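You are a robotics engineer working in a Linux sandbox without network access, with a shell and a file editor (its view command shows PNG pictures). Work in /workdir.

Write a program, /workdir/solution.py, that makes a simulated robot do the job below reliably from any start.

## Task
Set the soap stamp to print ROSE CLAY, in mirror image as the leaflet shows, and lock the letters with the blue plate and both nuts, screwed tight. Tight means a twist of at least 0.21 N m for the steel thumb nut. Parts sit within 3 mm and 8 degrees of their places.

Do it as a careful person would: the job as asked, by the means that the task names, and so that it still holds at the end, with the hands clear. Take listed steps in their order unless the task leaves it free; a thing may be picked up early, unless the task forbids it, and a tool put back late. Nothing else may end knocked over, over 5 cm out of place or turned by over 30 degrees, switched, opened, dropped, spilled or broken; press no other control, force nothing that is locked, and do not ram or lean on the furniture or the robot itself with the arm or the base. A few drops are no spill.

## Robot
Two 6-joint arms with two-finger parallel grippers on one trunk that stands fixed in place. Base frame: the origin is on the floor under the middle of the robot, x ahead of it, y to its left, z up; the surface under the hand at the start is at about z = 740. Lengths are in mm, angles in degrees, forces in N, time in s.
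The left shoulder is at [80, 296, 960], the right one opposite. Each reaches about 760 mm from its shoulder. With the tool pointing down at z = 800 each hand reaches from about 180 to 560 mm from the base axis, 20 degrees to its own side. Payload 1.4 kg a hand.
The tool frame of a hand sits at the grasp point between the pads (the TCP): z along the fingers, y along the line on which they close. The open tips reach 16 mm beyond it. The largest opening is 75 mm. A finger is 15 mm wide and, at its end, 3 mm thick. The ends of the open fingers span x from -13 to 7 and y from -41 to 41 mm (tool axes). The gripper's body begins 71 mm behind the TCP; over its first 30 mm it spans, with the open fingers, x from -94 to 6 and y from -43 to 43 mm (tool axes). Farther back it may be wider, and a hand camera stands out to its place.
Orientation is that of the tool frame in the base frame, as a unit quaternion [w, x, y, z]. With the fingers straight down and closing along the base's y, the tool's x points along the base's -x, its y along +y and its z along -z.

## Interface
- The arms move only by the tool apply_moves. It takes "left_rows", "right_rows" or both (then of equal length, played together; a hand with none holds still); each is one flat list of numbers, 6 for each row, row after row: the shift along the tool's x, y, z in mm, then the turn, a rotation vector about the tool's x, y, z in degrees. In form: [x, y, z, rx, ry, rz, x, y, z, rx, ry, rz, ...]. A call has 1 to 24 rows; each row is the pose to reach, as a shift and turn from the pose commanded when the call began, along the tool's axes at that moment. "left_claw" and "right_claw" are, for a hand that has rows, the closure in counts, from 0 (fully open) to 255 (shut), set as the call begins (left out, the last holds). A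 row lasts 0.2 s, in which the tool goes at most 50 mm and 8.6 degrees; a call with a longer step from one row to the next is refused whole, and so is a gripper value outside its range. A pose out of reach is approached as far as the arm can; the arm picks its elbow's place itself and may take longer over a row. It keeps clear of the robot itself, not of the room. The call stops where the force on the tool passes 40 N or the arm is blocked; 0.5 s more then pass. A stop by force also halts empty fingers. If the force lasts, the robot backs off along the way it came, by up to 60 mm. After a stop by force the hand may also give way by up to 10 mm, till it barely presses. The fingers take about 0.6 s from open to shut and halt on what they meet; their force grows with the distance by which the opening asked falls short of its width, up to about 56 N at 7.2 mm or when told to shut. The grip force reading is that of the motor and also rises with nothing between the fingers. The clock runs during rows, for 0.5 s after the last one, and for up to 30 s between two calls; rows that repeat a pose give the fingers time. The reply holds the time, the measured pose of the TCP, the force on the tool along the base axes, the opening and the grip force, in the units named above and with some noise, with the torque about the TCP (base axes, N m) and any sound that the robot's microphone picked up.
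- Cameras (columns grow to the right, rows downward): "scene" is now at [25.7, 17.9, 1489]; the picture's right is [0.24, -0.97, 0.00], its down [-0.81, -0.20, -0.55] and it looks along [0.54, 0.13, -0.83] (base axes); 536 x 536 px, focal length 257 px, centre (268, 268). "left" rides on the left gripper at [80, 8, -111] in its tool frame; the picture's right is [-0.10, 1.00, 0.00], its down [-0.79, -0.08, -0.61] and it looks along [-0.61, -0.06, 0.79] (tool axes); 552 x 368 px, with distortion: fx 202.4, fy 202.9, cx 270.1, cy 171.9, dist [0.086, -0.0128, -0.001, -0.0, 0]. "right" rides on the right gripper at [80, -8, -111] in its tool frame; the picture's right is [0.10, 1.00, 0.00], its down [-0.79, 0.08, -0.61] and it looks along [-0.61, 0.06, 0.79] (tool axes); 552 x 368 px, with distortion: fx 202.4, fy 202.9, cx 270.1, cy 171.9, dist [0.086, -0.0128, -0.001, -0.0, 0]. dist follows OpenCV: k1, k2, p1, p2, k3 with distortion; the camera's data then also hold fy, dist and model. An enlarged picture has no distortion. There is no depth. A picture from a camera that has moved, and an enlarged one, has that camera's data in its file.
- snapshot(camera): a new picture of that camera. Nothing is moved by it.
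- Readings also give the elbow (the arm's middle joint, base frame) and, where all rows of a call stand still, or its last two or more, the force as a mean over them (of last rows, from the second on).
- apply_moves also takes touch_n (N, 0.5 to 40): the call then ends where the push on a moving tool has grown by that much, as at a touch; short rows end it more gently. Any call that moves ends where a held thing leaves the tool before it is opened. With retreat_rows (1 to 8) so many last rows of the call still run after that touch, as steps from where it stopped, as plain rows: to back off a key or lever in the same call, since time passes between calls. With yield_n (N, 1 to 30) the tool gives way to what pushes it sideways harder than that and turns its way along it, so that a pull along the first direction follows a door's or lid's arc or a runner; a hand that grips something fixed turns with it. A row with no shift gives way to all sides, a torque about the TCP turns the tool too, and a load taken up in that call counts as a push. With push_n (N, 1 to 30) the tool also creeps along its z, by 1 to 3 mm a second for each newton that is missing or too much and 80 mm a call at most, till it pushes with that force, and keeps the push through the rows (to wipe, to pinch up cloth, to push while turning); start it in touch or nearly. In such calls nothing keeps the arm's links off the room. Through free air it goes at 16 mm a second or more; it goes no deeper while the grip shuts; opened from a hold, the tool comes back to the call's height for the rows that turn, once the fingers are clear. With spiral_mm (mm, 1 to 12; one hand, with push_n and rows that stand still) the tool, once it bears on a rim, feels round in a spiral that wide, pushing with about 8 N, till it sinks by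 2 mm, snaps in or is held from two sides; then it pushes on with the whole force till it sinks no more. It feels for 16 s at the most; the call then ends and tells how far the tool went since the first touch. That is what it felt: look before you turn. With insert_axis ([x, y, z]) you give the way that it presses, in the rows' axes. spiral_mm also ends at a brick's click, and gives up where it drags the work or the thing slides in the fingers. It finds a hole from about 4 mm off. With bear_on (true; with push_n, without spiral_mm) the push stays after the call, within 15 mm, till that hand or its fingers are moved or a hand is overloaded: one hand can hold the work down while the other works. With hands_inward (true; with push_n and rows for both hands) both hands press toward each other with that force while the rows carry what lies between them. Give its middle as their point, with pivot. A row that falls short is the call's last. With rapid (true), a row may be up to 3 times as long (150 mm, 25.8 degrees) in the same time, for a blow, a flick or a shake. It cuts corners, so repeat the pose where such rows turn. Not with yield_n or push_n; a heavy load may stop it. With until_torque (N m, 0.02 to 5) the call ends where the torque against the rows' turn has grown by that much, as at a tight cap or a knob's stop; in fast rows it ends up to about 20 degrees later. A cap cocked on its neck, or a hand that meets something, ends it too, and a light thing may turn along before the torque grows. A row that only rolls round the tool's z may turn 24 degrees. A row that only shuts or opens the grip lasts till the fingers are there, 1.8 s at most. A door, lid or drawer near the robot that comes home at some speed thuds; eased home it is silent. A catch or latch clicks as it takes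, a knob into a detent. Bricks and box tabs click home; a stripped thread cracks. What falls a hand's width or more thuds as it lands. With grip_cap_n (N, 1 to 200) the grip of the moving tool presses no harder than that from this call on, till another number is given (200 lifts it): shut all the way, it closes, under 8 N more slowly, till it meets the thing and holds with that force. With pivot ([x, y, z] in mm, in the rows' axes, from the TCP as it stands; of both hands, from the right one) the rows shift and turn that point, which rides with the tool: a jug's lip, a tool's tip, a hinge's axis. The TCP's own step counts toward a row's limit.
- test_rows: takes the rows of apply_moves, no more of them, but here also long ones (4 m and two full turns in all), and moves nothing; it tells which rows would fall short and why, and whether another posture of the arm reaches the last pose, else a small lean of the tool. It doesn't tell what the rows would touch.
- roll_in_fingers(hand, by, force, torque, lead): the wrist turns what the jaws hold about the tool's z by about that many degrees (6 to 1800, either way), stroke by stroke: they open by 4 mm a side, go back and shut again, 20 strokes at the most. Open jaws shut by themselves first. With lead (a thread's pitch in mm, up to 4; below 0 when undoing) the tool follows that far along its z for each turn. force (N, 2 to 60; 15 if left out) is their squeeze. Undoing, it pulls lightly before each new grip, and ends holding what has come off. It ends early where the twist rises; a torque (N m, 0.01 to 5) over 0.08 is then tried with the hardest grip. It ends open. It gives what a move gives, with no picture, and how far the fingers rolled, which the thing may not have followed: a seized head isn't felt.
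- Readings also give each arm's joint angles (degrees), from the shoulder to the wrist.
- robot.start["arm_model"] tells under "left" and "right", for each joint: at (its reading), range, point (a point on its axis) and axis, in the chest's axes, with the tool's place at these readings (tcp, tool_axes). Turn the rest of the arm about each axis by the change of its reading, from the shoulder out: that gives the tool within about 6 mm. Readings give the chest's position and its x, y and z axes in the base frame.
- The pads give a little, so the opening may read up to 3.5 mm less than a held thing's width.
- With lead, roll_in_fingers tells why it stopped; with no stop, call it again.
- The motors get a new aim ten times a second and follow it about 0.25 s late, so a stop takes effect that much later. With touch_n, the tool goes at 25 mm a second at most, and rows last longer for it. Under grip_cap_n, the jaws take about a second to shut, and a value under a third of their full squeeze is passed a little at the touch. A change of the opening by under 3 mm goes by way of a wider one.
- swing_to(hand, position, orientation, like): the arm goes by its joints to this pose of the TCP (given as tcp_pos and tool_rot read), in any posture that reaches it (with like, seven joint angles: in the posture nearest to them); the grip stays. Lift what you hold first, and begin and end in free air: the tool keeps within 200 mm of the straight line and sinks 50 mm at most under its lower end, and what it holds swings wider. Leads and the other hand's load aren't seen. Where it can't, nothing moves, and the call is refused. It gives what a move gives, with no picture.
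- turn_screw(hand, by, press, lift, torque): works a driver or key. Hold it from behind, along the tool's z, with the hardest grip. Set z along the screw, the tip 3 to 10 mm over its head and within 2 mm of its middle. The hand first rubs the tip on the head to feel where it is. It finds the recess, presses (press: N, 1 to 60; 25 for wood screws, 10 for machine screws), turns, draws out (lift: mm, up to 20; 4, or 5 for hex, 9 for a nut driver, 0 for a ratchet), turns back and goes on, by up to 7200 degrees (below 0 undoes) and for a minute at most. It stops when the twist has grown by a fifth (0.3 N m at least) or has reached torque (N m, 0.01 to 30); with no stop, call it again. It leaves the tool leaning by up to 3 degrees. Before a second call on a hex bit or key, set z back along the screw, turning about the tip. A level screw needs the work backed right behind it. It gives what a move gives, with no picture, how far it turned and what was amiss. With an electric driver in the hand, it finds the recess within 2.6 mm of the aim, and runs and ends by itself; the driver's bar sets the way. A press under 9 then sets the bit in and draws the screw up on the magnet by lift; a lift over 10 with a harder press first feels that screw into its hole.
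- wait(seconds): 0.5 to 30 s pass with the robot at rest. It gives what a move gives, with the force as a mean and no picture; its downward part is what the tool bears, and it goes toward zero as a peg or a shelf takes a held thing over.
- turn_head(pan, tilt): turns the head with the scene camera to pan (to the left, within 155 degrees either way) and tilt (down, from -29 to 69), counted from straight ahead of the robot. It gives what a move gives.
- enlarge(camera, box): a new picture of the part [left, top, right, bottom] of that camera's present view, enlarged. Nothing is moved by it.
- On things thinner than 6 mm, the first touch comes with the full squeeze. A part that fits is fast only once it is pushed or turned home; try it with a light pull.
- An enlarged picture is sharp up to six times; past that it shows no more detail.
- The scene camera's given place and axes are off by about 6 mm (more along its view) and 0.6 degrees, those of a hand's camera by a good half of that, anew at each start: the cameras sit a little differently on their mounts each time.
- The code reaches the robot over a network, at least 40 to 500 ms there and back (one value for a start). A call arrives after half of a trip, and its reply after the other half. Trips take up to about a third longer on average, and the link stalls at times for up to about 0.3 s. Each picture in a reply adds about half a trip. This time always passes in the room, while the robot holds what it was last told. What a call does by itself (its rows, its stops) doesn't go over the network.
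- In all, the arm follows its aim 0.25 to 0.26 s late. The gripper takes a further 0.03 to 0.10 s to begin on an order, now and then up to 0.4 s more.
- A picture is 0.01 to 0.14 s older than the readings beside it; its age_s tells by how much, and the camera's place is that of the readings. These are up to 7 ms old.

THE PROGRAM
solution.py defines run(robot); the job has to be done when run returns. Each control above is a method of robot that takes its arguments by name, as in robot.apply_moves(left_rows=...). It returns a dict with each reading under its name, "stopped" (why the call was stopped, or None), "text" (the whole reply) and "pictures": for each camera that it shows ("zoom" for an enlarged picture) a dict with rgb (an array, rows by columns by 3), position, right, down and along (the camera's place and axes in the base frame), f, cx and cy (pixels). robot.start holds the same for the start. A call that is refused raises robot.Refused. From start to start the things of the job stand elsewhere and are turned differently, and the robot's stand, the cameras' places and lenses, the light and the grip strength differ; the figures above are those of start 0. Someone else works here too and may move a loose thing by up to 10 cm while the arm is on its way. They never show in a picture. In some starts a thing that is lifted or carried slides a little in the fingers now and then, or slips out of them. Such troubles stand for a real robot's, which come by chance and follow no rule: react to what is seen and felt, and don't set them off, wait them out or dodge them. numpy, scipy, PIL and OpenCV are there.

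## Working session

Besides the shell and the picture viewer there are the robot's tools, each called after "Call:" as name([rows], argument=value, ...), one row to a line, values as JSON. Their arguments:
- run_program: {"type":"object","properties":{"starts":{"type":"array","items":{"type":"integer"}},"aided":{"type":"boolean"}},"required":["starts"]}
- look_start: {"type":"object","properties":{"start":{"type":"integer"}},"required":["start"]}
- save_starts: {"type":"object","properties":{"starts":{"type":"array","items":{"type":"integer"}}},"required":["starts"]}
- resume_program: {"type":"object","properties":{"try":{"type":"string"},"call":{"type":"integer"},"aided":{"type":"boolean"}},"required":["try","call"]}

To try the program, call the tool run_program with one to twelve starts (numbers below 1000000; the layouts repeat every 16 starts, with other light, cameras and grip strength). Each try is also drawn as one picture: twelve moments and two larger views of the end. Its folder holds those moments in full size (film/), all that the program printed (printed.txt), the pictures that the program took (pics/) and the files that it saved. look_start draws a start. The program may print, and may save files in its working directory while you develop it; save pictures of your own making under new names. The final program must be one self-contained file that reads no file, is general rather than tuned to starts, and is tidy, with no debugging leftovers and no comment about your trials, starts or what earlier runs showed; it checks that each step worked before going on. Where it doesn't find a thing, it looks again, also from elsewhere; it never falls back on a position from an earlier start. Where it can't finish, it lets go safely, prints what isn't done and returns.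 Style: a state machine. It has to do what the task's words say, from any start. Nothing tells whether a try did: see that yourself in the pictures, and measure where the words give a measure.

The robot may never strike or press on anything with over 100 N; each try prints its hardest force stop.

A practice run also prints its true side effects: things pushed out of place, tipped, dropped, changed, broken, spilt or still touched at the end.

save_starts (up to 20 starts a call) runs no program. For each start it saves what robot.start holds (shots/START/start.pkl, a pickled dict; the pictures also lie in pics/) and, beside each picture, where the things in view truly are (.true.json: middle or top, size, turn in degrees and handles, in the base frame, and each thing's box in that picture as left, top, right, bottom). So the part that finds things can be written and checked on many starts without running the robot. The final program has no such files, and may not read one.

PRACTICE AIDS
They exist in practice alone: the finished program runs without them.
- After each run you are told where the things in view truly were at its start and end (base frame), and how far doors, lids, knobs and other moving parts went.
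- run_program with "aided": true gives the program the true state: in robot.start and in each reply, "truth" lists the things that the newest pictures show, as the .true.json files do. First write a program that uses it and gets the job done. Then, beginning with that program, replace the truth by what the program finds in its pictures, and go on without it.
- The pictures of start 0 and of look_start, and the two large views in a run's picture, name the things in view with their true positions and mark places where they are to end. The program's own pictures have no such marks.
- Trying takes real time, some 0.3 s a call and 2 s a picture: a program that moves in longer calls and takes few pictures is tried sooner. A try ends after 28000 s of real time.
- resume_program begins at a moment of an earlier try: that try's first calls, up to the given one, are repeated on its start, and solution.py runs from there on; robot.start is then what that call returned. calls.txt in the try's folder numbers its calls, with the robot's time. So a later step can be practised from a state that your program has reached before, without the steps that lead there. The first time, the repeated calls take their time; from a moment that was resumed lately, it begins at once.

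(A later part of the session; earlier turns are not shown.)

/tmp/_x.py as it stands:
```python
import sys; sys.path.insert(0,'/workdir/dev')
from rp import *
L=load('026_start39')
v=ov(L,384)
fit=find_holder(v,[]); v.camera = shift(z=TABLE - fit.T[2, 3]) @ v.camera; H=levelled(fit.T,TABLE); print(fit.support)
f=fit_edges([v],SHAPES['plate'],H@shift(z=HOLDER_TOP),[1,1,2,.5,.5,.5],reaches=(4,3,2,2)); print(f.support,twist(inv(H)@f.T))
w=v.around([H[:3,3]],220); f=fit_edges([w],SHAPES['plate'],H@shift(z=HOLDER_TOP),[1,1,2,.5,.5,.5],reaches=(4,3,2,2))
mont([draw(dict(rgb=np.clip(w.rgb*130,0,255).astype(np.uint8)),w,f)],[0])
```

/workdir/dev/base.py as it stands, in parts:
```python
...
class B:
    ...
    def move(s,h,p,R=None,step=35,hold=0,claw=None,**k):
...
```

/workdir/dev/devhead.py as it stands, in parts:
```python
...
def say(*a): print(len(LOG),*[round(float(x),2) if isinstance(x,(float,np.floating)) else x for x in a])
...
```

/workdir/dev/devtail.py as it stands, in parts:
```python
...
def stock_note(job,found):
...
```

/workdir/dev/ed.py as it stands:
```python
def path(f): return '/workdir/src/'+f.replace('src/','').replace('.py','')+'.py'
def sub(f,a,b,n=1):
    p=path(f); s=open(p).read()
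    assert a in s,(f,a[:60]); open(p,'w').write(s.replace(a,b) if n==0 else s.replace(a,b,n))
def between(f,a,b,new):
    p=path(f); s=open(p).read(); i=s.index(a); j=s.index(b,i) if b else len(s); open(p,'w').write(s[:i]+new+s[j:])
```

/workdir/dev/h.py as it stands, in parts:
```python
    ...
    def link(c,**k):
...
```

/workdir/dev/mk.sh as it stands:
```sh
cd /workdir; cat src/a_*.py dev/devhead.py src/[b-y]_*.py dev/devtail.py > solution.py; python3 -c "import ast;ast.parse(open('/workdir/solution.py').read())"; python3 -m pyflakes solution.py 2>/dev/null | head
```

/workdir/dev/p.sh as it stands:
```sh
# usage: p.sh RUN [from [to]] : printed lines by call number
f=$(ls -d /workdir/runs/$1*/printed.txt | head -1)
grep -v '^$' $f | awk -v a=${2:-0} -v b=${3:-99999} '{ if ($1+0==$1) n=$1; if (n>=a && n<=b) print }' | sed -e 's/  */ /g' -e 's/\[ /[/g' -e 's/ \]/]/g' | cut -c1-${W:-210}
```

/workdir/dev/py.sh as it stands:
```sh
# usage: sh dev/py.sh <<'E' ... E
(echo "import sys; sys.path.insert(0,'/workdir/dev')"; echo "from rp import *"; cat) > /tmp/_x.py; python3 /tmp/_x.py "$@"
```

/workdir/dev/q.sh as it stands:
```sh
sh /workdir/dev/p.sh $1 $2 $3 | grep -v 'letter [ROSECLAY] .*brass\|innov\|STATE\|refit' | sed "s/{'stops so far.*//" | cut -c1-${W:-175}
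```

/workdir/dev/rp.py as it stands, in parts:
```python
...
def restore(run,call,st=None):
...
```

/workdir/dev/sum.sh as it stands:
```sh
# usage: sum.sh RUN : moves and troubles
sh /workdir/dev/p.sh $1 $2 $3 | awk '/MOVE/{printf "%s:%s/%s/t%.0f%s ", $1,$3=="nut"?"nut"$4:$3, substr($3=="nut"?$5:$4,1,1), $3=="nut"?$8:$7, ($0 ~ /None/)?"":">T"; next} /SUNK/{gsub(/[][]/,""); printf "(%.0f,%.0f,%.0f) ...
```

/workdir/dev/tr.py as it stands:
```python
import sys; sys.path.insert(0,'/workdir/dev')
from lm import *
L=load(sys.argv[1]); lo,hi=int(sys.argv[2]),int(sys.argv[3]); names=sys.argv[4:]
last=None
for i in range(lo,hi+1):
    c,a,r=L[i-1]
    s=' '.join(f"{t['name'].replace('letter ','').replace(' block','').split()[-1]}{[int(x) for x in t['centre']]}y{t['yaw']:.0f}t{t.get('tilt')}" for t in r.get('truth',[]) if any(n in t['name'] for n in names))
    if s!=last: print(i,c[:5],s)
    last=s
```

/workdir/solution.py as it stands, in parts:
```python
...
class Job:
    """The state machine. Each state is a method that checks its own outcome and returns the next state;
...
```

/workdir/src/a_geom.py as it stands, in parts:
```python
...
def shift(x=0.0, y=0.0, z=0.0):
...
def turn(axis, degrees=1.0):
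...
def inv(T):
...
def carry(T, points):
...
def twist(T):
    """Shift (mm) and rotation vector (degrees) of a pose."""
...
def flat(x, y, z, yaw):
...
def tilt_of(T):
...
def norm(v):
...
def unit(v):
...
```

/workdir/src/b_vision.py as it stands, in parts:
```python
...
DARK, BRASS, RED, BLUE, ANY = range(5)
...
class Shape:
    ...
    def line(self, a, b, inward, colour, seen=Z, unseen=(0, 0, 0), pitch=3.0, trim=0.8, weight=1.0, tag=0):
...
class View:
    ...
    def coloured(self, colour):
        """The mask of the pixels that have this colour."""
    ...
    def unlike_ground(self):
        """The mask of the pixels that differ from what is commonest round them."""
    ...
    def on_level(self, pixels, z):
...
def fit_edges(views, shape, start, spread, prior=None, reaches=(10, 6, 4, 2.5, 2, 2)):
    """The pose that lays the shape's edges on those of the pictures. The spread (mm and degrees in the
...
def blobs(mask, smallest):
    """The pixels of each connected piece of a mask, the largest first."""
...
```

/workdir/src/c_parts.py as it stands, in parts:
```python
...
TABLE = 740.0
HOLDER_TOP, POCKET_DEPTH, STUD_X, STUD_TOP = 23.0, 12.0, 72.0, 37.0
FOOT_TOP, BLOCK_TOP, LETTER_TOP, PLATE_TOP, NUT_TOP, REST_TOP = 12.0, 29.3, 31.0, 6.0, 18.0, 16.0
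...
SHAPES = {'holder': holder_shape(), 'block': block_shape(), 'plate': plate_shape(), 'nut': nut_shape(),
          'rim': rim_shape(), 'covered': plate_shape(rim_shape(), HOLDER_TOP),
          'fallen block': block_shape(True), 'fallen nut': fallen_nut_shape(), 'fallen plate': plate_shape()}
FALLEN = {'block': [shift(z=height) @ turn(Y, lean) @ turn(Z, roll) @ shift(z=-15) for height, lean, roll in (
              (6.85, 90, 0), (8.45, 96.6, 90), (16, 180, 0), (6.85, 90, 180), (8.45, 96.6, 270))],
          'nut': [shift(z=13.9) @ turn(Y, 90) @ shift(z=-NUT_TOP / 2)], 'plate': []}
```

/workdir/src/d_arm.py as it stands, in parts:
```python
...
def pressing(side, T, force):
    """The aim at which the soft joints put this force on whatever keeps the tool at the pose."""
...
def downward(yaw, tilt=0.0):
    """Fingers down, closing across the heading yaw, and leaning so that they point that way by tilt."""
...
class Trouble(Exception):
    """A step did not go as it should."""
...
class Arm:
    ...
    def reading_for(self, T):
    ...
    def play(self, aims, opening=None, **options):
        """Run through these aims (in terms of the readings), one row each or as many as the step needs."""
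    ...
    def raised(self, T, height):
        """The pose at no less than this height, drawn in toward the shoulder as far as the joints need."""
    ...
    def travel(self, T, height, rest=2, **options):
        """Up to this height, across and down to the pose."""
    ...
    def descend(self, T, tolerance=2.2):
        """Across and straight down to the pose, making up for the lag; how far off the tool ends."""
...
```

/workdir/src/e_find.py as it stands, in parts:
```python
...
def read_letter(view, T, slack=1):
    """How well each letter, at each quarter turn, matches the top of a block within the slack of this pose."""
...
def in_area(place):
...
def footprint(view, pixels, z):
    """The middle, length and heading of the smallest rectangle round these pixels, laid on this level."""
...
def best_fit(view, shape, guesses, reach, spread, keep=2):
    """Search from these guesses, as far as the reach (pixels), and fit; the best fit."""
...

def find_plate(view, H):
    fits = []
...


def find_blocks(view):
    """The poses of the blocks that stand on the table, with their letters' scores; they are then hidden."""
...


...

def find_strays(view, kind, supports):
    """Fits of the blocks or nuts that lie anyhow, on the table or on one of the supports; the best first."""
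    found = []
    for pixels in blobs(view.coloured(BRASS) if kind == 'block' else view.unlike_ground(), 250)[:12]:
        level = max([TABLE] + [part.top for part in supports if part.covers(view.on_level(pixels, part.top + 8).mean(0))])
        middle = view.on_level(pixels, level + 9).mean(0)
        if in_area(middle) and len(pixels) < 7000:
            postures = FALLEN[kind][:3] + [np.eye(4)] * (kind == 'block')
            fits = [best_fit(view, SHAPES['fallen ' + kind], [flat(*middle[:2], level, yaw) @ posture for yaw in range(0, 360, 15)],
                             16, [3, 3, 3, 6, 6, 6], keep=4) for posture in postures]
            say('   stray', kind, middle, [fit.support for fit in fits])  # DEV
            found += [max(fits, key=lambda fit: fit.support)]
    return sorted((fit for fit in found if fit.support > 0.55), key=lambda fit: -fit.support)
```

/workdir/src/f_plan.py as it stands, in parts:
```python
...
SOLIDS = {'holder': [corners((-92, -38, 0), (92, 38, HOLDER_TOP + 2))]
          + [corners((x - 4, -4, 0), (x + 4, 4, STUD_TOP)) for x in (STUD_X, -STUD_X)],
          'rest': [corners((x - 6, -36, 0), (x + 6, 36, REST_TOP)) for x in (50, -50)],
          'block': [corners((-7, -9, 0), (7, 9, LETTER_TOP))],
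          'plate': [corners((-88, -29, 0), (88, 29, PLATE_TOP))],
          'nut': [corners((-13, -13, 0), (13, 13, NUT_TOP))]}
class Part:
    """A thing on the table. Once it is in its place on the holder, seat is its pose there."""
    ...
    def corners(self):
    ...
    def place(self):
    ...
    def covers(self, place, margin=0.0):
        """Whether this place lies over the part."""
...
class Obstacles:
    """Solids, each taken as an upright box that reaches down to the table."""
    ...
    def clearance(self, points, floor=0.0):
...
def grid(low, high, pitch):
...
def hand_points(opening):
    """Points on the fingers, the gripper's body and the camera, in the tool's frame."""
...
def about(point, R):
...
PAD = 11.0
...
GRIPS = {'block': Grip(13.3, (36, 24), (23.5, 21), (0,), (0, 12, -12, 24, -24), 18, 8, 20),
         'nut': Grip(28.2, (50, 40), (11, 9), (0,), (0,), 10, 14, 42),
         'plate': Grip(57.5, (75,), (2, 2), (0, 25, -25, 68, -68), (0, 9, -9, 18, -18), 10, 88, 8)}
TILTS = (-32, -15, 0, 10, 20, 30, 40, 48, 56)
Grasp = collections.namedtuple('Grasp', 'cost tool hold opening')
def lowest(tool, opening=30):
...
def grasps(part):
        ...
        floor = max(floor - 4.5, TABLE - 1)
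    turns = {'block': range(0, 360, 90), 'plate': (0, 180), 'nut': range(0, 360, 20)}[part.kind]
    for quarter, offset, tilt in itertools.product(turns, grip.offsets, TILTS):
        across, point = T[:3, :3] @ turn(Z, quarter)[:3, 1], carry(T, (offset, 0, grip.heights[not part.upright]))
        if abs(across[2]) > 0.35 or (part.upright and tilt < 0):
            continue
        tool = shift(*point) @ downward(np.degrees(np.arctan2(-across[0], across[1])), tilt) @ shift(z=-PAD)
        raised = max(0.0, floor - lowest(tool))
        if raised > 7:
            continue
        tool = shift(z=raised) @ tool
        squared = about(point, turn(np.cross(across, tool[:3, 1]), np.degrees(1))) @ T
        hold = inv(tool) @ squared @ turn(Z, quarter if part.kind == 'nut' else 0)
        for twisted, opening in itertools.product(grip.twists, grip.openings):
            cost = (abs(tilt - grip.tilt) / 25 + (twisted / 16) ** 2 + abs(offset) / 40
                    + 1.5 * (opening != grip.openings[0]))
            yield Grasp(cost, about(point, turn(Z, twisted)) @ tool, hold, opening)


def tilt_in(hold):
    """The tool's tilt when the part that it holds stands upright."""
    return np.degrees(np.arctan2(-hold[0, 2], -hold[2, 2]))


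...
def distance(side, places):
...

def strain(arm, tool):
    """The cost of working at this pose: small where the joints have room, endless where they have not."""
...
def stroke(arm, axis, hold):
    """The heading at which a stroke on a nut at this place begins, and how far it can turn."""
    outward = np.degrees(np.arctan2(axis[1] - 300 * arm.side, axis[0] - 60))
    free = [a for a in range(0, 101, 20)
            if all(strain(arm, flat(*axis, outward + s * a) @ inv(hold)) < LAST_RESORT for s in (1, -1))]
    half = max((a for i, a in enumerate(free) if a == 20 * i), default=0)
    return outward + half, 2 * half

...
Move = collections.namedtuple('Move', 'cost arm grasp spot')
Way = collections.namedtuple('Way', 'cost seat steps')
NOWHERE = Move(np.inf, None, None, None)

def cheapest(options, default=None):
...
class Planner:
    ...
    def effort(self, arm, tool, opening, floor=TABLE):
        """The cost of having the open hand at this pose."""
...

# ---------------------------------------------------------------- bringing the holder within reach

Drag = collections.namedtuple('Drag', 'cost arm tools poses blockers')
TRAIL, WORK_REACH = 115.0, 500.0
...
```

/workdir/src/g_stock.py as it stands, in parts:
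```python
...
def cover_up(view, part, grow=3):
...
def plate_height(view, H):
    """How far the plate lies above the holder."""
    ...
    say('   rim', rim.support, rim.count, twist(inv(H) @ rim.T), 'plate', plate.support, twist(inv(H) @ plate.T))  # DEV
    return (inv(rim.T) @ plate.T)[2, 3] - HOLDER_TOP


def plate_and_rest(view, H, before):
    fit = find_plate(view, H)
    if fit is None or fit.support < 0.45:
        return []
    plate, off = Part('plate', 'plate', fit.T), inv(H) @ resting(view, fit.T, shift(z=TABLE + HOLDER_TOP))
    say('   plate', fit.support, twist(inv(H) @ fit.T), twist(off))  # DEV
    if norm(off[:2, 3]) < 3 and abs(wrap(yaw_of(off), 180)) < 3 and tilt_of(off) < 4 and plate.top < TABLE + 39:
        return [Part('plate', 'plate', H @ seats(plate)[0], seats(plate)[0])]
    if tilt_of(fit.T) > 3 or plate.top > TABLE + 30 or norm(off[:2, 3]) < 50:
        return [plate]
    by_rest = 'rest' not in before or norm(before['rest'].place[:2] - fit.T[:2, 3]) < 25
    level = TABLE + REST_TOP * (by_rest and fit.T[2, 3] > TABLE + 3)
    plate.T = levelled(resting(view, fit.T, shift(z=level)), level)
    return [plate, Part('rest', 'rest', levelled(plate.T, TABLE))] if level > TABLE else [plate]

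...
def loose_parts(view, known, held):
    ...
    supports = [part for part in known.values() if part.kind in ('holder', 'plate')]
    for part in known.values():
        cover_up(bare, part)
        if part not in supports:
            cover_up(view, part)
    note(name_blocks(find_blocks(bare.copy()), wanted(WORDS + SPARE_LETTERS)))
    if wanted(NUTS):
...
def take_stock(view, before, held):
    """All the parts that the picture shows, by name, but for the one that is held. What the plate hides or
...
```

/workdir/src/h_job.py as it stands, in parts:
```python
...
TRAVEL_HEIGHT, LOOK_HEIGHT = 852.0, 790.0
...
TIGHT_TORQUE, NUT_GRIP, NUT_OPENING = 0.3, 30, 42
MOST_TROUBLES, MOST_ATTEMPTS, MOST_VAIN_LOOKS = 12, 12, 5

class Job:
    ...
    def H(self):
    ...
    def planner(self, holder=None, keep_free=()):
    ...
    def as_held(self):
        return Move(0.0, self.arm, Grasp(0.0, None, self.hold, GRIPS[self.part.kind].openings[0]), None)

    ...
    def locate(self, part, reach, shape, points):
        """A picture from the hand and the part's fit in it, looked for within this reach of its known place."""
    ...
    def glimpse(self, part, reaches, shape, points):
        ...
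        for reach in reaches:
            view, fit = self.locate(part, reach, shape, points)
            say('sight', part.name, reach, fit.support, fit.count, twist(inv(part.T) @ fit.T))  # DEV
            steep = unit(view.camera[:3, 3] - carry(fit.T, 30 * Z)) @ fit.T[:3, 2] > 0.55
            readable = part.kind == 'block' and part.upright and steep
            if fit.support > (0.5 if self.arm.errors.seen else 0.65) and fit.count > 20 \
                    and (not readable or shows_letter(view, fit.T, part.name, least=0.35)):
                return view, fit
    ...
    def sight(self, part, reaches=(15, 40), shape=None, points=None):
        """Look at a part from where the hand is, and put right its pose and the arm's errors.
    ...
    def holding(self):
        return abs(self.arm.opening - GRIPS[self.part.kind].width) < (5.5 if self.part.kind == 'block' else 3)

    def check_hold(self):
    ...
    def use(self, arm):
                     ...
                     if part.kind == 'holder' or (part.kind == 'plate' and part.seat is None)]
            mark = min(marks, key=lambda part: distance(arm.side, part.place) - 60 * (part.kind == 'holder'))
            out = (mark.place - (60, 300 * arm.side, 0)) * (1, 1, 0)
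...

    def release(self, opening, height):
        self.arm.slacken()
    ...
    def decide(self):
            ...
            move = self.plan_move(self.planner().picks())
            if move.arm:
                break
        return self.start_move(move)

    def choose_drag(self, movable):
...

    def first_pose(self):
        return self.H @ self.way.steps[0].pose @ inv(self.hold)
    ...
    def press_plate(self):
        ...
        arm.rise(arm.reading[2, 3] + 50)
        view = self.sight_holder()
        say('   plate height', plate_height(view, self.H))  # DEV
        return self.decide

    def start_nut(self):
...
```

View /tmp/a.png

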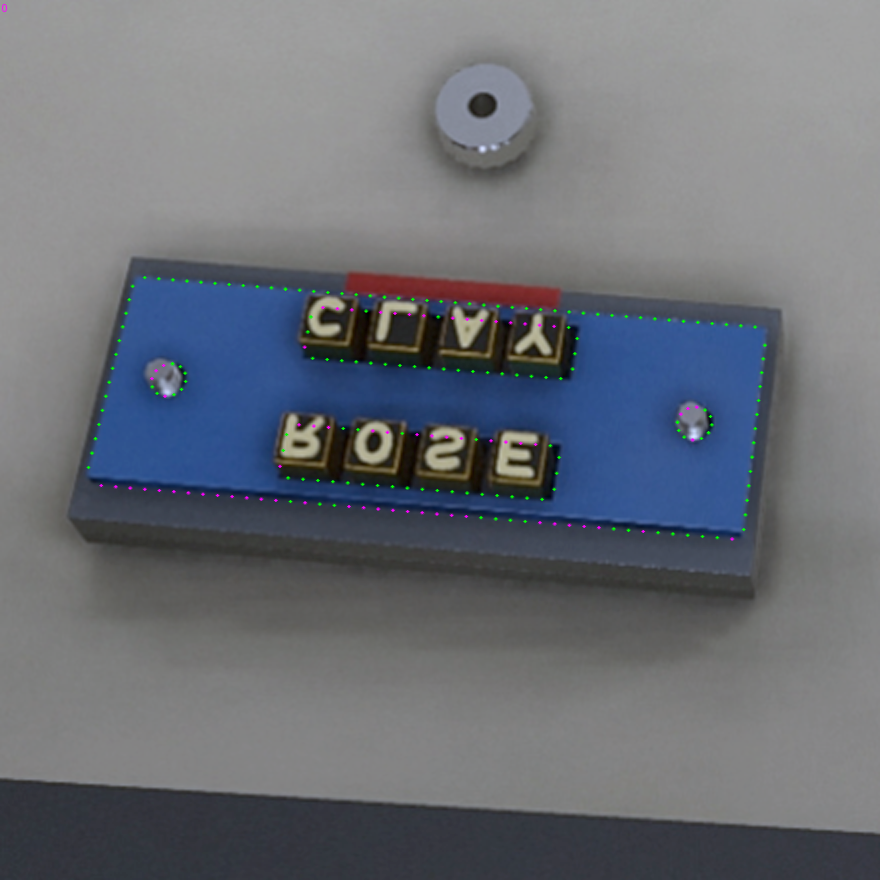

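```bash
cd /workdir && cp -r src /tmp/src_026 && python3 - <<'E'
import sys; sys.path.insert(0,'dev')
from ed import *
between('e_find','def find_plate','def find_blocks','''def find_plate(view):
    fits = []
    for pixels in blobs(view.coloured(BLUE), 2000)[:4]:
        middle, length, heading = footprint(view, pixels, TABLE + REST_TOP + PLATE_TOP)
        if length > 120 and in_area(middle):
            guesses = [flat(*middle, TABLE + REST_TOP, heading + d) for d in (-4, 0, 4)]
            fits.append(best_fit(view, SHAPES['plate'], guesses, 30, [8, 8, 20, 3, 3, 5], keep=4))
    return max(fits, key=lambda fit: fit.support, default=None)


''')
between('e_find','def find_strays',None,'''def find_strays(view, kind, supports):
    """Fits of the blocks or nuts that lie anyhow, on the table or on one of the supports; the best first."""
    def merit(fit):
        if tilt_of(fit.T) < 25:
            return fit.support + (0.3 if max(read_letter(view, fit.T).values()) > 0.68 else -1.0)
        return fit.support - 0.2 * (tilt_of(fit.T) > 135)

    found = []
    for pixels in blobs(view.coloured(BRASS) if kind == 'block' else view.unlike_ground(), 250)[:12]:
        level = max([TABLE] + [part.top for part in supports if part.covers(view.on_level(pixels, part.top + 8).mean(0))])
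        middle = view.on_level(pixels, level + 9).mean(0)
        scale = view.f / carry(inv(view.camera), middle)[2]
        if in_area(middle) and 60 < len(pixels) / scale ** 2 < 2300:
            postures = FALLEN[kind][:3] + [np.eye(4)] * (kind == 'block')
            fits = [best_fit(view, SHAPES['fallen ' + kind], [flat(*middle[:2], level, yaw) @ posture for yaw in range(0, 360, 15)],
                             9 * scale, [3, 3, 3, 6, 6, 6], keep=4) for posture in postures]
            say('   stray', kind, middle, np.array([fit.support for fit in fits]), np.array([merit(fit) for fit in fits]))  # DEV
            found += [max(fits, key=merit)]
    return sorted((fit for fit in found if fit.support > 0.5), key=lambda fit: -fit.support)
''')
between('g_stock','def plate_and_rest','    by_rest =','''def plate_and_rest(view, H, before):
    seat, fit = shift(z=HOLDER_TOP), find_plate(view)
    if fit is None:
        return []
    home = fit_edges([view], SHAPES['plate'], H @ seat, [1, 1, 2, .5, .5, .5], reaches=(4, 3, 2, 2))
    say('   plate', fit.support, twist(inv(H) @ fit.T), 'home', home.support, twist(inv(H @ seat) @ home.T))  # DEV
    if home.support > max(0.5, fit.support - 0.08) and norm(twist(inv(H @ seat) @ home.T)) < 3:
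        return [Part('plate', 'plate', H @ seat, seat)]
    if fit.support < 0.45:
        return []
    plate = Part('plate', 'plate', fit.T)
    if tilt_of(fit.T) > 3 or plate.top > TABLE + 30 or norm(fit.T[:2, 3] - H[:2, 3]) < 50:
        return [plate]
''')
sub('g_stock',"""    for part in known.values():
        cover_up(bare, part)
        if part not in supports:
            cover_up(view, part)
""","""    for part in known.values():
        cover_up(bare, part)
        if part.kind in ('block', 'nut'):
            cover_up(view, part)
""")
# rake planning
sub('f_plan','''

# ---------------------------------------------------------------- bringing the holder''','''
    def slide(self):
        """How to slide the part, with the fingertips on top of it, to where there is room and reach to grip it."""
        part, options = self.part, []
        body, floor = carry(part.T, grid(*SOLIDS[part.kind][0][[0, -1]], 7)), part.corners[:, 2].min()
        top = np.r_[body.mean(0)[:2], part.corners[:, 2].max() - 1]
        delicate = Obstacles([solid for other in self.others if other.kind == 'block' and other.seat is None
                              for solid in other.solids])
        for heading in range(0, 360, 15):
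            steps = np.outer(range(0, 130, 10), turn(Z, heading)[:3, 0])
            gaps, spared = (np.array([crowd.clearance(body + step, floor) for step in steps])
                            for crowd in (self.obstacles, delicate))
            for i in range(3, len(steps)):
                end = top + steps[i]
                if spared[1:i + 1].min() > min(spared[0] - 1, 15) and in_area(end - 60 * X):
                    far = min(distance(side, end) for side in (1, -1))
                    options.append(((min(gaps[0], 8) - gaps[:i + 1]).clip(0).max() + max(0.0, 40 - gaps[i]) / 6 + i / 10
                                    + max(0.0, far - 480) / 25, steps[i]))
        slides = []
        for cost, step in sorted(options, key=lambda option: option[0])[:25]:
            for arm, tilt, aside in itertools.product(self.arms, TILTS[2:] + (64,), (0, 30, -30)):
                tool = downward(np.degrees(np.arctan2(top[1] - 300 * arm.side, top[0] - 60)) + aside, tilt)
                start = shift(*top) @ tool @ shift(x=-5 if tilt else 0, z=-15.5)
                efforts = [self.effort(arm, T, 0, floor) for T in (start, shift(*step) @ start)]
                slides.append(Slide(cost + tilt / 20 + abs(aside) / 60 + sum(efforts), arm, start, step))
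        return cheapest(slides)


# ---------------------------------------------------------------- bringing the holder''')
sub('f_plan',"NOWHERE = Move","Slide = collections.namedtuple('Slide', 'cost arm start step')\nNOWHERE = Move")
sub('h_job',"""            if move.arm:
                break
        return self.start_move(move)
""","""            if move.arm:
                return self.start_move(move)
        return self.slide
""")
sub('h_job','''    def first_pose(self):''','''    def slide(self):
        """Slide a part that cannot be gripped where it lies, with the fingertips pressed on top of it."""
        part, before, plan = self.part, self.part.T, self.planner().slide()
        self.attempts[part.name] += 1
        if plan is None or self.attempts[part.name] > MOST_ATTEMPTS:
            raise Trouble(f'no way found to move {part.name}')
        _, arm, start, step = plan
        say('SLIDE', part.name, arm.name, plan.cost, start[:3, 3], tilt_in(inv(start)), step)  # DEV
        self.use(arm)
        if part.T is not before:
            return self.decide
        arm.travel(arm.raised(start, start[2, 3] + 40), TRAVEL_HEIGHT, opening=6)
        self.sight(part)
        if norm(twist(inv(before) @ part.T)) > 12:
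            return self.decide
        start = shift(*carry(part.T @ inv(before), start[:3, 3]) - start[:3, 3]) @ start
        if arm.descend(shift(z=4) @ start, tolerance=3) > 8:
            raise Trouble(f'the hand does not get down to {part.name}')
        path = [(start, -down * Z) for down in (0, 2, 4, 5)] + [
            (P, 3 * unit(step) - 5 * Z) for P in arm.line(start, shift(*step) @ start, 6)]
        arm.play([pressing(arm.side, arm.reading_for(P), force) for P, force in path + path[-1:]])
        self.setbacks.append((arm, start))
        self.release(None, TRAVEL_HEIGHT)
        return self.survey

    def first_pose(self):''')
sub('h_job',"""            view, fit = self.locate(part, reach, shape, points)
""","""            view, fit = self.locate(part, reach, shape, points)
            if not part.upright and part.kind != 'plate' and fit.support < 0.8:
                others = find_strays(view, part.kind, [p for p in self.parts.values() if p.kind in ('holder', 'plate')])
                fit = max([fit] + [other for other in others if norm(other.T[:3, 3] - part.place) < 30 + reach],
                          key=lambda fit: fit.support)
""")
between('h_job',"            mark = min(marks","    def release",'''            tries, self.attempts[arm.name] = self.attempts[arm.name], self.attempts[arm.name] + 1
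            marks.sort(key=lambda part: distance(arm.side, part.place) - 60 * (part.kind == 'holder'))
            mark = marks[tries // 2 % len(marks)]
            out = (mark.place - (60, 300 * arm.side, 0)) * (1, 1, 0)
            above = mark.place - unit(out) * max(45.0, norm(out) - 520)
            above[0] = max(above[0], 260)
            arm.travel(shift(*above[:2], 865 + 40 * (tries % 2)) @ downward(np.degrees(np.arctan2(out[1], out[0])), 20),
                       TRAVEL_HEIGHT + 20)
            self.sight_holder((45, 80)) if mark.kind == 'holder' else self.sight(mark, (45, 80))

''')
sub('h_job',"""        view = self.sight_holder()
        say('   plate height', plate_height(view, self.H))  # DEV
        return self.decide
""","""        if plate_height(self.sight_holder(), self.H) < 1.5:
            return self.decide
        self.attempts['press'] += 1
        if self.attempts['press'] % 3 == 0:
            raise Trouble('the plate does not lie flat on the holder')
        return self.press_plate
""")
sub('g_stock',"""    return (inv(rim.T) @ plate.T)[2, 3] - HOLDER_TOP""","""    say('   plate height', (inv(rim.T) @ plate.T)[2, 3] - HOLDER_TOP)  # DEV
    return (inv(rim.T) @ plate.T)[2, 3] - HOLDER_TOP""")
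E
sh dev/py.sh <<'E'
import time
for run,call in (('026_start40',116),('026_start40',538),('026_start46',65),('026_start37',159),('026_start39',384),('026_start33',351)):
    job=restore(run,call-1,'survey'); L=job.link.L
    t=time.time(); found=take_stock(ov(L,call),job.parts,None); print(stock_note(0,found), round(time.time()-t,1))
    job.parts=found; t=time.time(); s=job.decide(); print('->',s.__name__,job.part.name,round(time.time()-t,1))
    if s.__name__=='slide':
        t=time.time(); p=job.planner().slide(); print(p and (p.cost,p.arm.name,p.start[:3,3],tilt_in(inv(p.start)),p.step),round(time.time()-t,1))
E
```

```text
restored 105 survey
   plate 0.98 [ -14.8  -155.57   11.21    0.43   -0.51   23.05] home 0.2 [ 0.27  0.71 -1.64  0.08 -0.05 -0.03]
   stray block [ 547.71 -109.06  749.  ] [0.81 0.88 0.61 0.53] [ 0.81  0.88  0.41 -0.47]
   stray block [366.22 -40.27 749.  ] [0.67 0.97 0.8  0.56] [ 0.67  0.97  0.6  -0.44]
K(476,315,740,-89) T(607,315,740,-89) holder(453,-103,740,65) rest(584,-182,740,88) plate(584,-182,756,88) O*(442,-87,751,65) C(546,325,740,164) Y(604,157,740,-146) L(354,53,740,43) A(557,141,740,120) E(615,213,740,-71) nut 1(567,-44,740,0) nut 2(487,-324,740,-0) R(379,-43,750,-103,t94) S(552,-121,750,-161,t94) 4.6
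MOVE R right 2.1 tilt -46.0 [332.31 -68.   740.     0.     0.    30.  ]
-> pick R 0.3
restored 528 survey
   plate 0.98 [ -14.32 -156.09   11.45    0.39   -0.44   23.04] home 0.19 [ 1.37  0.21  0.65  0.05 -0.06 -0.05]
   stray block [ 547.98 -109.1   749.  ] [0.75 0.89 0.68 0.64] [ 0.75  0.89  0.48 -0.36]
K(476,315,740,-89) T(607,315,740,-89) holder(453,-103,740,65) rest(584,-182,740,88) plate(584,-182,756,88) O*(441,-87,751,65) S*(433,-104,751,65) E*(425,-121,751,65) C*(480,-84,751,65) L*(472,-102,751,65) A*(464,-119,751,65) Y*(456,-136,751,65) nut 1(487,-324,740,0) nut 2(567,-44,740,-0) R(552,-121,750,-161,t94) 2.9
MOVE R right 16.73 tilt -37.97 [353.08 -46.   740.     0.     0.    60.  ]
-> pick R 0.3
restored 54 survey
   plate 0.94 [-117.14 -232.65   13.82   -0.21    0.1    54.79] home 0.2 [ 0.48  0.6  -0.27  0.06 -0.11  0.01]
   stray block [410.86  44.45 774.  ] [0.72 0.76 0.9  0.89] [0.72 0.76 0.7  1.19]
K(470,308,740,-87) T(602,310,740,-87) holder(406,34,740,61) rest(550,-181,740,115) plate(550,-181,756,115) E(654,110,740,53) O(628,61,740,54) A(433,261,740,-150) Y(359,112,740,52) S(595,-35,740,1) C(680,51,740,6) L(494,214,740,-81) nut 1(367,-212,740,0) nut 2(650,-109,740,-0) R(413,45,765,88,t1) 3.4
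MOVE R right 0.08 tilt 18.62 None
-> pick R 0.2
restored 148 survey
   plate 0.99 [179.7  101.35  14.44   0.79   0.21  92.91] home 0.2 [-0.63  1.02 -1.19  0.    0.01  0.07]
   stray block [473.28 242.77 749.  ] [0.59 0.9  0.99 0.69] [ 0.59  0.9   0.79 -0.31]
K(470,345,740,-90) T(600,344,740,-89) holder(420,-98,740,-18) rest(621,-58,740,75) plate(621,-58,756,75) R*(452,-91,751,-18) O*(434,-85,751,-18) S*(416,-79,751,-18) E*(398,-73,751,-18) L(616,267,740,165) A(524,315,740,-159) Y(502,72,740,-161) nut 1(376,-203,740,0) nut 2(522,173,740,-0) C(461,237,750,111,t97) 3.3
MOVE C left 2.27 tilt 116.57 [422.83 164.9  750.17  94.15 -25.23 -22.48]
-> pick C 0.4
restored 373 survey
   plate 0.63 [ 0.24 -2.95 19.12  3.74 -1.24  0.55] home 0.68 [-0.48 -0.35  0.25 -0.4   0.21 -0.  ]
   stud 72.0 0.43 0.85 [-0.1   0.17 -3.26]
   stud -72.0 0.31 0.83 [-0.24 -0.11  0.46]
K(475,340,740,-87) T(605,341,740,-88) holder(297,143,740,89) rest(493,-134,740,108) plate*(297,143,763,89) R*(281,172,751,89) O*(280,153,751,89) S*(280,134,751,89) E*(280,115,751,89) C*(315,171,751,89) L*(314,152,751,89) A*(314,134,751,89) Y*(314,115,751,89) nut 1(393,144,740,0) nut 2(490,175,740,0) 1.9
MOVE nut 1 left 0.0 tilt 10.0 None
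-> pick nut 1 0.2
restored 340 survey
   plate 0.99 [-214.05  241.04   17.48    0.65   -0.78  -94.9 ] home 0.22 [ 0.26 -0.8   0.75 -0.07 -0.1  -0.  ]
   stray block [683.61  81.4  749.  ] [0.93 0.79 0.58 0.48] [ 0.93  0.79  0.38 -0.52]
K(476,341,740,-89) T(601,341,740,-88) holder(362,145,740,162) rest(490,-151,740,67) plate(490,-151,756,67) O*(348,132,751,162) S*(366,126,751,162) E*(384,120,751,162) C*(341,171,751,162) L*(359,165,751,162) A*(377,158,751,162) Y*(395,152,751,162) nut 1(646,-90,740,-0) nut 2(627,4,740,0) R(678,70,746,54,t88) 3.0
-> slide R 0.2
(np.float64(6.732212866539324), 'left', array([679.03,  85.55, 767.08]), np.float64(48.00000000000001), array([-84.85,  84.85,   0.  ])) 1.0
```

```bash
cd /workdir && python3 - <<'E'
import sys; sys.path.insert(0,'dev')
from ed import *
sub('h_job',"""            if move.arm:
                return self.start_move(move)
""","""            awkward = move.cost > 12 and not self.part.upright and self.attempts[self.part.name] % 2 == 0
            if move.arm and not awkward:
                return self.start_move(move)
""")
sub('h_job',"MOST_TROUBLES, MOST_ATTEMPTS, MOST_VAIN_LOOKS = 12, 12, 5","MOST_TROUBLES, MOST_ATTEMPTS, MOST_VAIN_LOOKS = 14, 16, 5")
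E
sh dev/mk.sh; sed -n '30,33p' runs/026_start33/calls.txt | cut -c1-120; sed -n '54,57p' runs/026_start40/calls.txt | cut -c1-120
```

```text
30 41.2 s apply_moves
31 43.2 s apply_moves
32 47.5 s apply_moves
33 48.8 s turn_head
54 69.7 s apply_moves
55 74.3 s apply_moves
56 75.4 s turn_head
57 75.5 s snapshot
```

```bash
cd /workdir && cat > dev/onlyr.py <<'E'

_due=Job.due
def due(self):
    d=_due(self); return [p for p in d if p.name=='R']
Job.due=due
_und=Job.undone
Job.undone=lambda self:(lambda u:u if 'R' in u else [])(_und(self))
MOST_TROUBLES=5
E
cat dev/onlyr.py >> solution.py
```

```text
(no output)
```

Call:
resume_program(try="026_start40", call=55, aided=true)

```text
start 40: the program ran to its end; ended at 228 s after 115 calls; force stops 0; side effects: none; picture: runs/027_start40/film.png
truly, at the start (base frame, mm): stamp holder middle [449.0, -121.0, 759.0], turned 65.0 degrees; letter r block middle [697.0, 307.0, 755.0], turned -123.0 degrees; letter o block middle [439.0, 163.0, 755.0], turned 97.0 degrees; letter s block middle [472.0, 119.0, 755.0], turned -125.0 degrees; letter e block middle [607.0, 195.0, 755.0], turned -69.0 degrees; letter c block middle [537.0, 305.0, 755.0], turned 166.0 degrees; letter l block middle [348.0, 35.0, 755.0], turned 44.0 degrees; letter a block middle [550.0, 123.0, 755.0], turned 121.0 degrees; letter y block middle [596.0, 139.0, 755.0], turned -145.0 degrees; keeper plate middle [581.0, -199.0, 759.0], turned -92.0 degrees; steel thumb nut middle [485.0, -343.0, 749.0], turned 54.0 degrees; steel thumb nut middle [562.0, -61.0, 749.0], turned -42.0 degrees; letter k block middle [468.0, 295.0, 755.0], turned -90.0 degrees; plate rest middle [581.0, -199.0, 748.0], turned -92.0 degrees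; letter t block middle [598.0, 295.0, 755.0], turned -90.0 degrees
truly, at the end (base frame, mm): stamp holder middle [449.0, -121.0, 759.0], turned 65.0 degrees; letter r block middle [445.0, -88.0, 766.0], turned 65.0 degrees; letter o block middle [439.0, 163.0, 755.0], turned 97.0 degrees; letter s block middle [472.0, 119.0, 755.0], turned -125.0 degrees; letter e block middle [607.0, 195.0, 755.0], turned -69.0 degrees; letter c block middle [537.0, 305.0, 755.0], turned 166.0 degrees; letter l block middle [348.0, 35.0, 755.0], turned 44.0 degrees; letter a block middle [550.0, 123.0, 755.0], turned 121.0 degrees; letter y block middle [596.0, 139.0, 755.0], turned -145.0 degrees; keeper plate middle [581.0, -200.0, 759.0], turned -92.0 degrees; steel thumb nut middle [485.0, -343.0, 749.0], turned 54.0 degrees; steel thumb nut middle [562.0, -61.0, 749.0], turned -42.0 degrees; letter k block middle [468.0, 295.0, 755.0], turned -90.0 degrees; letter t block middle [598.0, 295.0, 755.0], turned -90.0 degrees
```

Call:
resume_program(try="026_start33", call=32, aided=true)

```text
start 33: the program ran to its end; ended at 464 s after 257 calls; force stops 1, the hardest at 40 N; side effects: none; picture: runs/028_start33/film.png
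truly, at the start (base frame, mm): stamp holder middle [361.0, 149.0, 759.0], turned 162.0 degrees; letter r block middle [667.0, 161.0, 755.0], turned -1.0 degrees; letter o block middle [571.0, 172.0, 755.0], turned 37.0 degrees; letter s block middle [533.0, 85.0, 755.0], turned -54.0 degrees; letter e block middle [547.0, 352.0, 755.0], turned -78.0 degrees; letter c block middle [491.0, 158.0, 755.0], turned -85.0 degrees; letter l block middle [618.0, 52.0, 755.0], turned -103.0 degrees; letter a block middle [491.0, 20.0, 755.0], turned -171.0 degrees; letter y block middle [591.0, 131.0, 755.0], turned -169.0 degrees; keeper plate middle [489.0, -146.0, 759.0], turned -113.0 degrees; steel thumb nut middle [626.0, 9.0, 749.0], turned -102.0 degrees; steel thumb nut middle [645.0, -84.0, 749.0], turned 116.0 degrees; plate rest middle [489.0, -146.0, 748.0], turned -113.0 degrees; letter k block middle [468.0, 345.0, 755.0], turned -90.0 degrees; letter t block middle [598.0, 345.0, 755.0], turned -90.0 degrees
truly, at the end (base frame, mm): stamp holder middle [361.0, 149.0, 759.0], turned 162.0 degrees; letter r block middle [685.0, 89.0, 747.0], turned -126.0 degrees; letter o block middle [571.0, 172.0, 755.0], turned 37.0 degrees; letter s block middle [533.0, 85.0, 755.0], turned -54.0 degrees; letter e block middle [547.0, 352.0, 755.0], turned -78.0 degrees; letter c block middle [491.0, 158.0, 755.0], turned -85.0 degrees; letter l block middle [618.0, 52.0, 755.0], turned -103.0 degrees; letter a block middle [491.0, 20.0, 755.0], turned -171.0 degrees; letter y block middle [591.0, 131.0, 755.0], turned -169.0 degrees; keeper plate middle [489.0, -146.0, 759.0], turned -113.0 degrees; steel thumb nut middle [626.0, 9.0, 749.0], turned -102.0 degrees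; steel thumb nut middle [645.0, -84.0, 749.0], turned 116.0 degrees; letter k block middle [468.0, 345.0, 755.0], turned -90.0 degrees; letter t block middle [598.0, 345.0, 755.0], turned -90.0 degrees
```

```bash
cd /workdir && for r in 027_start40 028_start33; do sh dev/sum.sh $r; sh dev/p.sh $r | grep SLIDE | cut -c1-140;  python3 dev/tr.py $r 1 60 'letter r block' | cut -c1-150| tr '\n' ';'; echo; done; W=190 sh dev/q.sh 028_start33 20 45
```

```text
2:SURVEY 31:SURVEY 42:R/l/t-37>T 
   !! pick: the hand does not get down to R
53:SURVEY 64:R/r/t-45>T 68:R/l/t-48>T 73:R/l/t-49>T 87:SURVEY 98:R/r/t10 (0,2,1) 
20 SLIDE R right 8.65 [546.24 -107.12 774.07] 20.0 [-28.28 -28.28 0.]
1 snaps r[543, -125, 749]y18t97;29 apply r[520, -146, 749]y19t90;31 apply r[519, -145, 749]y18t97;
2:SURVEY 
   !! slide: stopped in row 8 (left hand): the force on the tool passed its limit at 40 N (the readings are from aft
30:SURVEY 48:SURVEY 66:SURVEY 84:SURVEY 109:SURVEY 
   !! slide: the hand does not get down to R
137:SURVEY 154:R/l/t-42>T 158:R/l/t29>T 
   !! pick: R is not where it was
166:SURVEY 186:SURVEY 204:SURVEY 
   !! slide: R is not where it was
222:SURVEY 246:SURVEY 
   !! slide: no way found to move R

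   !! not done: R, O, S, E, C, L, A, Y, plate, nut 1, nut 2

20 SLIDE R left 10.59 [677.89 85.51 767.78] 48.0 [-31.06 115.91 0.]
41 SLIDE R left 10.15 [678.19 85.69 768.53] 48.0 [-31.06 115.91 0.]
59 SLIDE R left 12.22 [678.18 85.7 768.41] 48.0 [-31.06 115.91 0.]
77 SLIDE R left 13.09 [676.65 86.28 766.76] 56.0 [-31.06 115.91 0.]
95 SLIDE R left 13.76 [675.02 86.81 765.31] 64.0 [-31.06 115.91 0.]
99 SLIDE R left 15.29 [690.83 93.24 765.39] 56.0 [-50. 86.6 0.]
103 SLIDE R left 15.99 [683.87 88.91 768.95] 48.0 [-40. 69.28 0.]
120 SLIDE R left 13.75 [675.05 86.82 765.35] 64.0 [-31.06 115.91 0.]
128 SLIDE R left 15.0 [692.22 91.93 764.06] 64.0 [-50. 86.6 0.]
148 SLIDE R left 13.67 [675.22 86.82 765.2] 64.0 [-31.06 115.91 0.]
177 SLIDE R left 13.26 [675.83 86.68 763.19] 64.0 [-31.06 115.91 0.]
197 SLIDE R left 15.05 [676.65 86.23 766.91] 56.0 [-31.06 115.91 0.]
215 SLIDE R left 15.22 [676.53 87.15 762.96] 64.0 [-31.06 115.91 0.]
233 SLIDE R left 15.24 [676.49 87.16 762.95] 64.0 [-31.06 115.91 0.]
1 snaps ;2 snaps r[684, 88, 747]y-60t90;28 apply r[684, 88, 747]y-126t90;
20 plate 0.99 [-213.71 241.31 17.02 0.77 -0.69 -95.08] home 0.18 [0.05 0.02 -0.25 0.08 0.03 -0.05]
20 stray block [683.05 81.33 749.] [0.89 0.79 0.55 0.42] [0.89 0.79 0.35 -0.58]
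20 SURVEY holder(362,145,740,162) plate(489,-151,756,67) rest(489,-151,740,67) K(471,341,740,-89) T(601,340,740,-88) E(550,347,740,-78) S(535,81,740,125) O(573,168,740,36) Y(593,126,740,-170
20 SLIDE R left 10.59 [677.89 85.51 767.78] 48.0 [-31.06 115.91 0.]
21 69.4s l n13 {} [323.3 167. 867.2] err [1.3 1.1 2.2] [-0.2 -0.1 -0.2] F [0.1 0.5 1.9] op 75.2 
22 sight holder 45 0.98 236 [9.05 -3.66 -3.68 -0.23 -2.69 0.09]
24 sight holder 45 0.98 236 [8.94 -3.66 -3.73 -0.2 -2.68 0.08]
25 76.2s l n14 {'left_claw': 235} [678.1 84.5 811.9] err [0.3 -1.1 4.1] [-0. -0.1 0.1] F [-1. -0.2 1.] op 6.0 
26 sight R 15 0.93 80 [-0.83 -3.09 5.73 -2.68 -2.15 2.32]
27 79.0s l n7 {} [683.8 86.7 772.7] err [0.6 -1.5 3.5] [-0.1 -0.2 0.2] F [1.1 -0.9 1.] op 6.0 
28 81.4s l n13 {} [682.3 118. 761.4] err [43.4 -46.4 39.1] [-2.6 -8.3 -0.2] F [2.1 -0.8 -0.3] op 6.0 stopped in row 8 (left hand): the force on the tool passed its limit at 40 N (the reading
slide: stopped in row 8 (left hand): the force on the tool passed its limit at 40 N (the readings are from after the stop); the commanded pose is now the measured one
29 anchor False [1.33 -0.83 0.49 0.07 0.26 0.08]
30 85.2s l n9 {'left_claw': 201} [680.6 118.5 853.6] err [-1.2 0.3 -4.2] [0.1 0.5 -0.1] F [0. -0.2 0.] op 16.0 
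31 89.7s l n18 {'left_claw': 0} [252.1 479.6 962.] err [2.1 -0.4 2.] [-0.1 0. 0.] F [0.6 -0.1 0.4] op 75.2 
41 plate 0.99 [-213.76 241.31 16.96 0.7 -0.72 -95.03] home 0.18 [0.03 0.02 -0.26 0.08 0.02 -0.04]
41 stray block [683.09 81.35 749.] [0.9 0.79 0.52 0.43] [0.9 0.79 0.32 -0.57]
41 SURVEY K(471,341,740,-90) T(601,340,740,-88) holder(362,145,740,162) rest(489,-151,740,67) plate(489,-151,756,67) E(550,347,740,-77) S(535,81,740,125) O(573,168,740,36) Y(593,126,740,-170
41 SLIDE R left 10.15 [678.19 85.69 768.53] 48.0 [-31.06 115.91 0.]
42 103.9s l n20 {'left_claw': 235} [677.2 84.4 810.] err [-0.9 -1.3 1.5] [0. -0.1 -0.2] F [-3.4 1.3 1.6] op 6.0 
43 sight R 15 0.94 80 [-2.4 -1.04 3.67 5.13 3.67 -3.89]
44 106.6s l n7 {} [683.1 90.2 774.2] err [0.1 -1.2 2.2] [0.2 0. 0.] F [-3.1 1.8 0.3] op 6.0 
45 110.1s l n13 {} [667. 141.8 756.8] err [29.3 -25.6 34.2] [-3.8 -7.6 -1.9] F [10.8 -3.7 0.1] op 6.4 
```

```bash
cd /workdir && python3 - <<'E'
import sys; sys.path.insert(0,'dev')
from ed import *
between('f_plan','    def slide(self):','''

# ---------------------------------------------------------------- bringing the holder''','''    def nudge(self):
        """How to push the part with the shut fingers to where there is room and reach to grip it."""
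        part, options = self.part, []
        body, floor = carry(part.T, grid(*SOLIDS[part.kind][0][[0, -1]], 7)), part.corners[:, 2].min()
        letters = Obstacles([other.corners for other in self.others if other.kind == 'block' and other.seat is None])
        for heading in range(0, 360, 15):
            steps = np.outer(range(0, 80, 10), turn(Z, heading)[:3, 0])
            gaps, spared = (np.array([crowd.clearance(body + step, floor) for step in steps])
                            for crowd in (self.obstacles, letters))
            for i in range(3, len(steps)):
                end = part.place + steps[i]
                if spared[1:i + 1].min() > min(spared[0] - 1, 20) and in_area(end - 60 * X):
                    options.append(((min(gaps[0], 8) - gaps[:i + 1]).clip(0).max() + max(0.0, 40 - gaps[i]) / 6 + i / 10
                                    + max(0.0, min(distance(1, end), distance(-1, end)) - 480) / 25, steps[i]))
        nudges, itself, middle = [], Obstacles(part.solids), np.r_[body.mean(0)[:2], floor + 5]
        for (cost, step), arm, tilt, aside in itertools.product(sorted(options, key=lambda option: option[0])[:40],
                                                                self.arms, (0, 20, 40), range(-60, 61, 30)):
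            tool = downward(outward(arm.side, middle) + aside, tilt)
            starts = (shift(*middle - back * unit(step)) @ tool @ shift(z=-17) for back in range(16, 120, 4))
            start = next((T for T in starts if itself.clearance(carry(T, hand_points(0)), floor) > 3), tool)
            step = step + (middle - carry(start, 17 * Z)) * 0.4
            efforts = (self.effort(arm, T, 0, floor) for T in (start, shift(*step) @ start))
            nudges.append(Nudge(cost + tilt / 30 + abs(aside) / 60 + sum(efforts), arm, start, step))
        return cheapest(nudges)
''')
sub('f_plan',"Slide = collections.namedtuple('Slide',","Nudge = collections.namedtuple('Nudge',")
sub('f_plan',"""def strain(arm, tool):""",'''def outward(side, place):
    """The heading from this shoulder to the place."""
    return np.degrees(np.arctan2(place[1] - 300 * side, place[0] - 60))


def strain(arm, tool):''')
sub('f_plan',"""    outward = np.degrees(np.arctan2(axis[1] - 300 * arm.side, axis[0] - 60))
""","""    middle = outward(arm.side, axis)
""")
sub('f_plan',"flat(*axis, outward + s * a)","flat(*axis, middle + s * a)")
sub('f_plan',"return outward + half, 2 * half","return middle + half, 2 * half")
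between('h_job','    def slide(self):','    def first_pose','''    def nudge(self):
        """Push a part that cannot be gripped where it lies."""
        part, before, plan = self.part, self.part.T, self.planner().nudge()
        self.attempts[part.name] += 1
        if plan is None or self.attempts[part.name] > MOST_ATTEMPTS:
            raise Trouble(f'no way found to move {part.name}')
        _, arm, start, step = plan
        say('NUDGE', part.name, arm.name, plan.cost, start[:3, 3], tilt_in(inv(start)), step)  # DEV
        self.use(arm)
        if part.T is not before:
            return self.decide
        arm.travel(arm.raised(start, start[2, 3] + 50), TRAVEL_HEIGHT, opening=30)
        self.sight(part)
        if norm(twist(inv(before) @ part.T)) > 15:
            return self.decide
        start = shift(*carry(part.T @ inv(before), start[:3, 3]) - start[:3, 3]) @ start
        arm.play([arm.aim] * 2, 0)
        if arm.descend(start) > 6:
            raise Trouble(f'the hand does not get down beside {part.name}')
        arm.play(arm.line(arm.aim, shift(*step) @ arm.aim, 6) + [shift(*step - 5 * unit(step)) @ arm.aim])
        self.setbacks.append((arm, start))
        self.release(None, TRAVEL_HEIGHT)
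        return self.survey

''')
sub('h_job',"return self.slide","return self.nudge")
between('h_job',"            out = (mark.place","            self.sight_holder((45, 80))",'''            heading, back = outward(arm.side, mark.place), max(45.0, distance(arm.side, mark.place) - 520)
            x, y, _ = carry(flat(*mark.place, heading), -back * X)
            arm.travel(shift(max(x, 260), y, 865 + 40 * (tries % 2)) @ downward(heading, 20), TRAVEL_HEIGHT + 20)
''')
between('f_plan',"    turns = {'block': range","def tilt_in",'''    turns = {'block': range(0, 360, 90), 'plate': (0, 180), 'nut': range(0, 360, 20)}[part.kind]
    sides = [(turn(Z, a), grip.heights[not part.upright], grip.openings, grip.twists, 0.0) for a in turns]
    if part.kind == 'block':
        sides += [(turn(X, a), LETTER_TOP / 2, (52,), (0, 12, -12), 1.0) for a in (90, -90)]
    for (side, height, openings, twists, extra), offset, tilt in itertools.product(sides, grip.offsets, TILTS):
        across, point = (T @ side)[:3, 1], carry(T, (offset, 0, height))
        if abs(across[2]) > 0.35 or (part.upright and tilt < 0):
            continue
        tool = shift(*point) @ downward(np.degrees(np.arctan2(-across[0], across[1])), tilt) @ shift(z=-PAD)
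        raised = max(0.0, floor - lowest(tool))
        if raised > 7:
            continue
        tool = shift(z=raised) @ tool
        squared = about(point, turn(np.cross(across, tool[:3, 1]), np.degrees(1))) @ T
        hold = inv(tool) @ squared @ (side if part.kind == 'nut' else np.eye(4))
        for twisted, opening in itertools.product(twists, openings):
            cost = abs(tilt - grip.tilt) / 25 + (twisted / 16) ** 2 + abs(offset) / 40 + 1.5 * (opening != openings[0])
            yield Grasp(cost + extra, about(point, turn(Z, twisted)) @ tool, hold, opening)


''')
sub('h_job',"""        return abs(self.arm.opening - GRIPS[self.part.kind].width) < (5.5 if self.part.kind == 'block' else 3)
""","""        endwise = self.part.kind == 'block' and abs(self.hold[1, 2]) > 0.7
        width = LETTER_TOP if endwise else GRIPS[self.part.kind].width
        return abs(self.arm.opening - width) < (5.5 if self.part.kind == 'block' else 3)
""")
sub('h_job',"""        return Move(0.0, self.arm, Grasp(0.0, None, self.hold, GRIPS[self.part.kind].openings[0]), None)""",
"""        return Move(0.0, self.arm, Grasp(0.0, None, self.hold, min(75, round(self.arm.opening) + 22)), None)""")
E
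grep -n 'holding()' src/h_job.py; sh dev/py.sh <<'E'
import time
for run,call in (('026_start40',538),('026_start33',351)):
    job=restore(run,call-1,'survey'); L=job.link.L
    t=time.time(); found=take_stock(ov(L,call),job.parts,None)
    job.parts=found; t=time.time(); s=job.decide(); print('->',s.__name__,job.part.name,round(time.time()-t,1))
    t=time.time(); p=job.planner().nudge(); print(p and (p.cost,p.arm.name,p.start[:3,3],tilt_in(inv(p.start)),p.step),round(time.time()-t,1))
E
```

```text
156:        if not self.holding():
304:        if not self.holding():
398:        if off[2, 3] > 6 or norm(off[:2, 3]) > 9 or not self.holding():
408:        if self.go_in((0, -60 * low_side, 20))[2, 3] > 5 or not self.holding():
448:        if followed @ asked > 0.45 * (asked @ asked) or norm(self.off_seat()[:2, 3]) > 12 or not self.holding():
487:                elif not self.holding():
502:            if not self.holding():
558:            if self.hold is not None and not self.holding():
restored 528 survey
   plate 0.98 [ -14.32 -156.09   11.45    0.39   -0.44   23.04] home 0.19 [ 1.37  0.21  0.65  0.05 -0.06 -0.05]
   stray block [ 547.98 -109.1   749.  ] [0.75 0.89 0.68 0.64] [ 0.75  0.89  0.48 -0.36]
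-> nudge R 0.4
(np.float64(7.126987360096243), 'right', array([557.41, -81.13, 759.64]), np.float64(20.00000000000001), array([-41.4 , -71.71,   0.  ])) 1.6
restored 340 survey
   plate 0.99 [-214.05  241.04   17.48    0.65   -0.78  -94.9 ] home 0.22 [ 0.26 -0.8   0.75 -0.07 -0.1  -0.  ]
   stray block [683.61  81.4  749.  ] [0.93 0.79 0.58 0.48] [ 0.93  0.79  0.38 -0.52]
MOVE R left 5.48 tilt 48.0 [366.35   7.01 746.85 -46.72  80.93  46.72]
-> pick R 0.4
None 0.5
```

```bash
cd /workdir && sh dev/mk.sh; cat dev/onlyr.py >> solution.py
```

```text
(no output)
```

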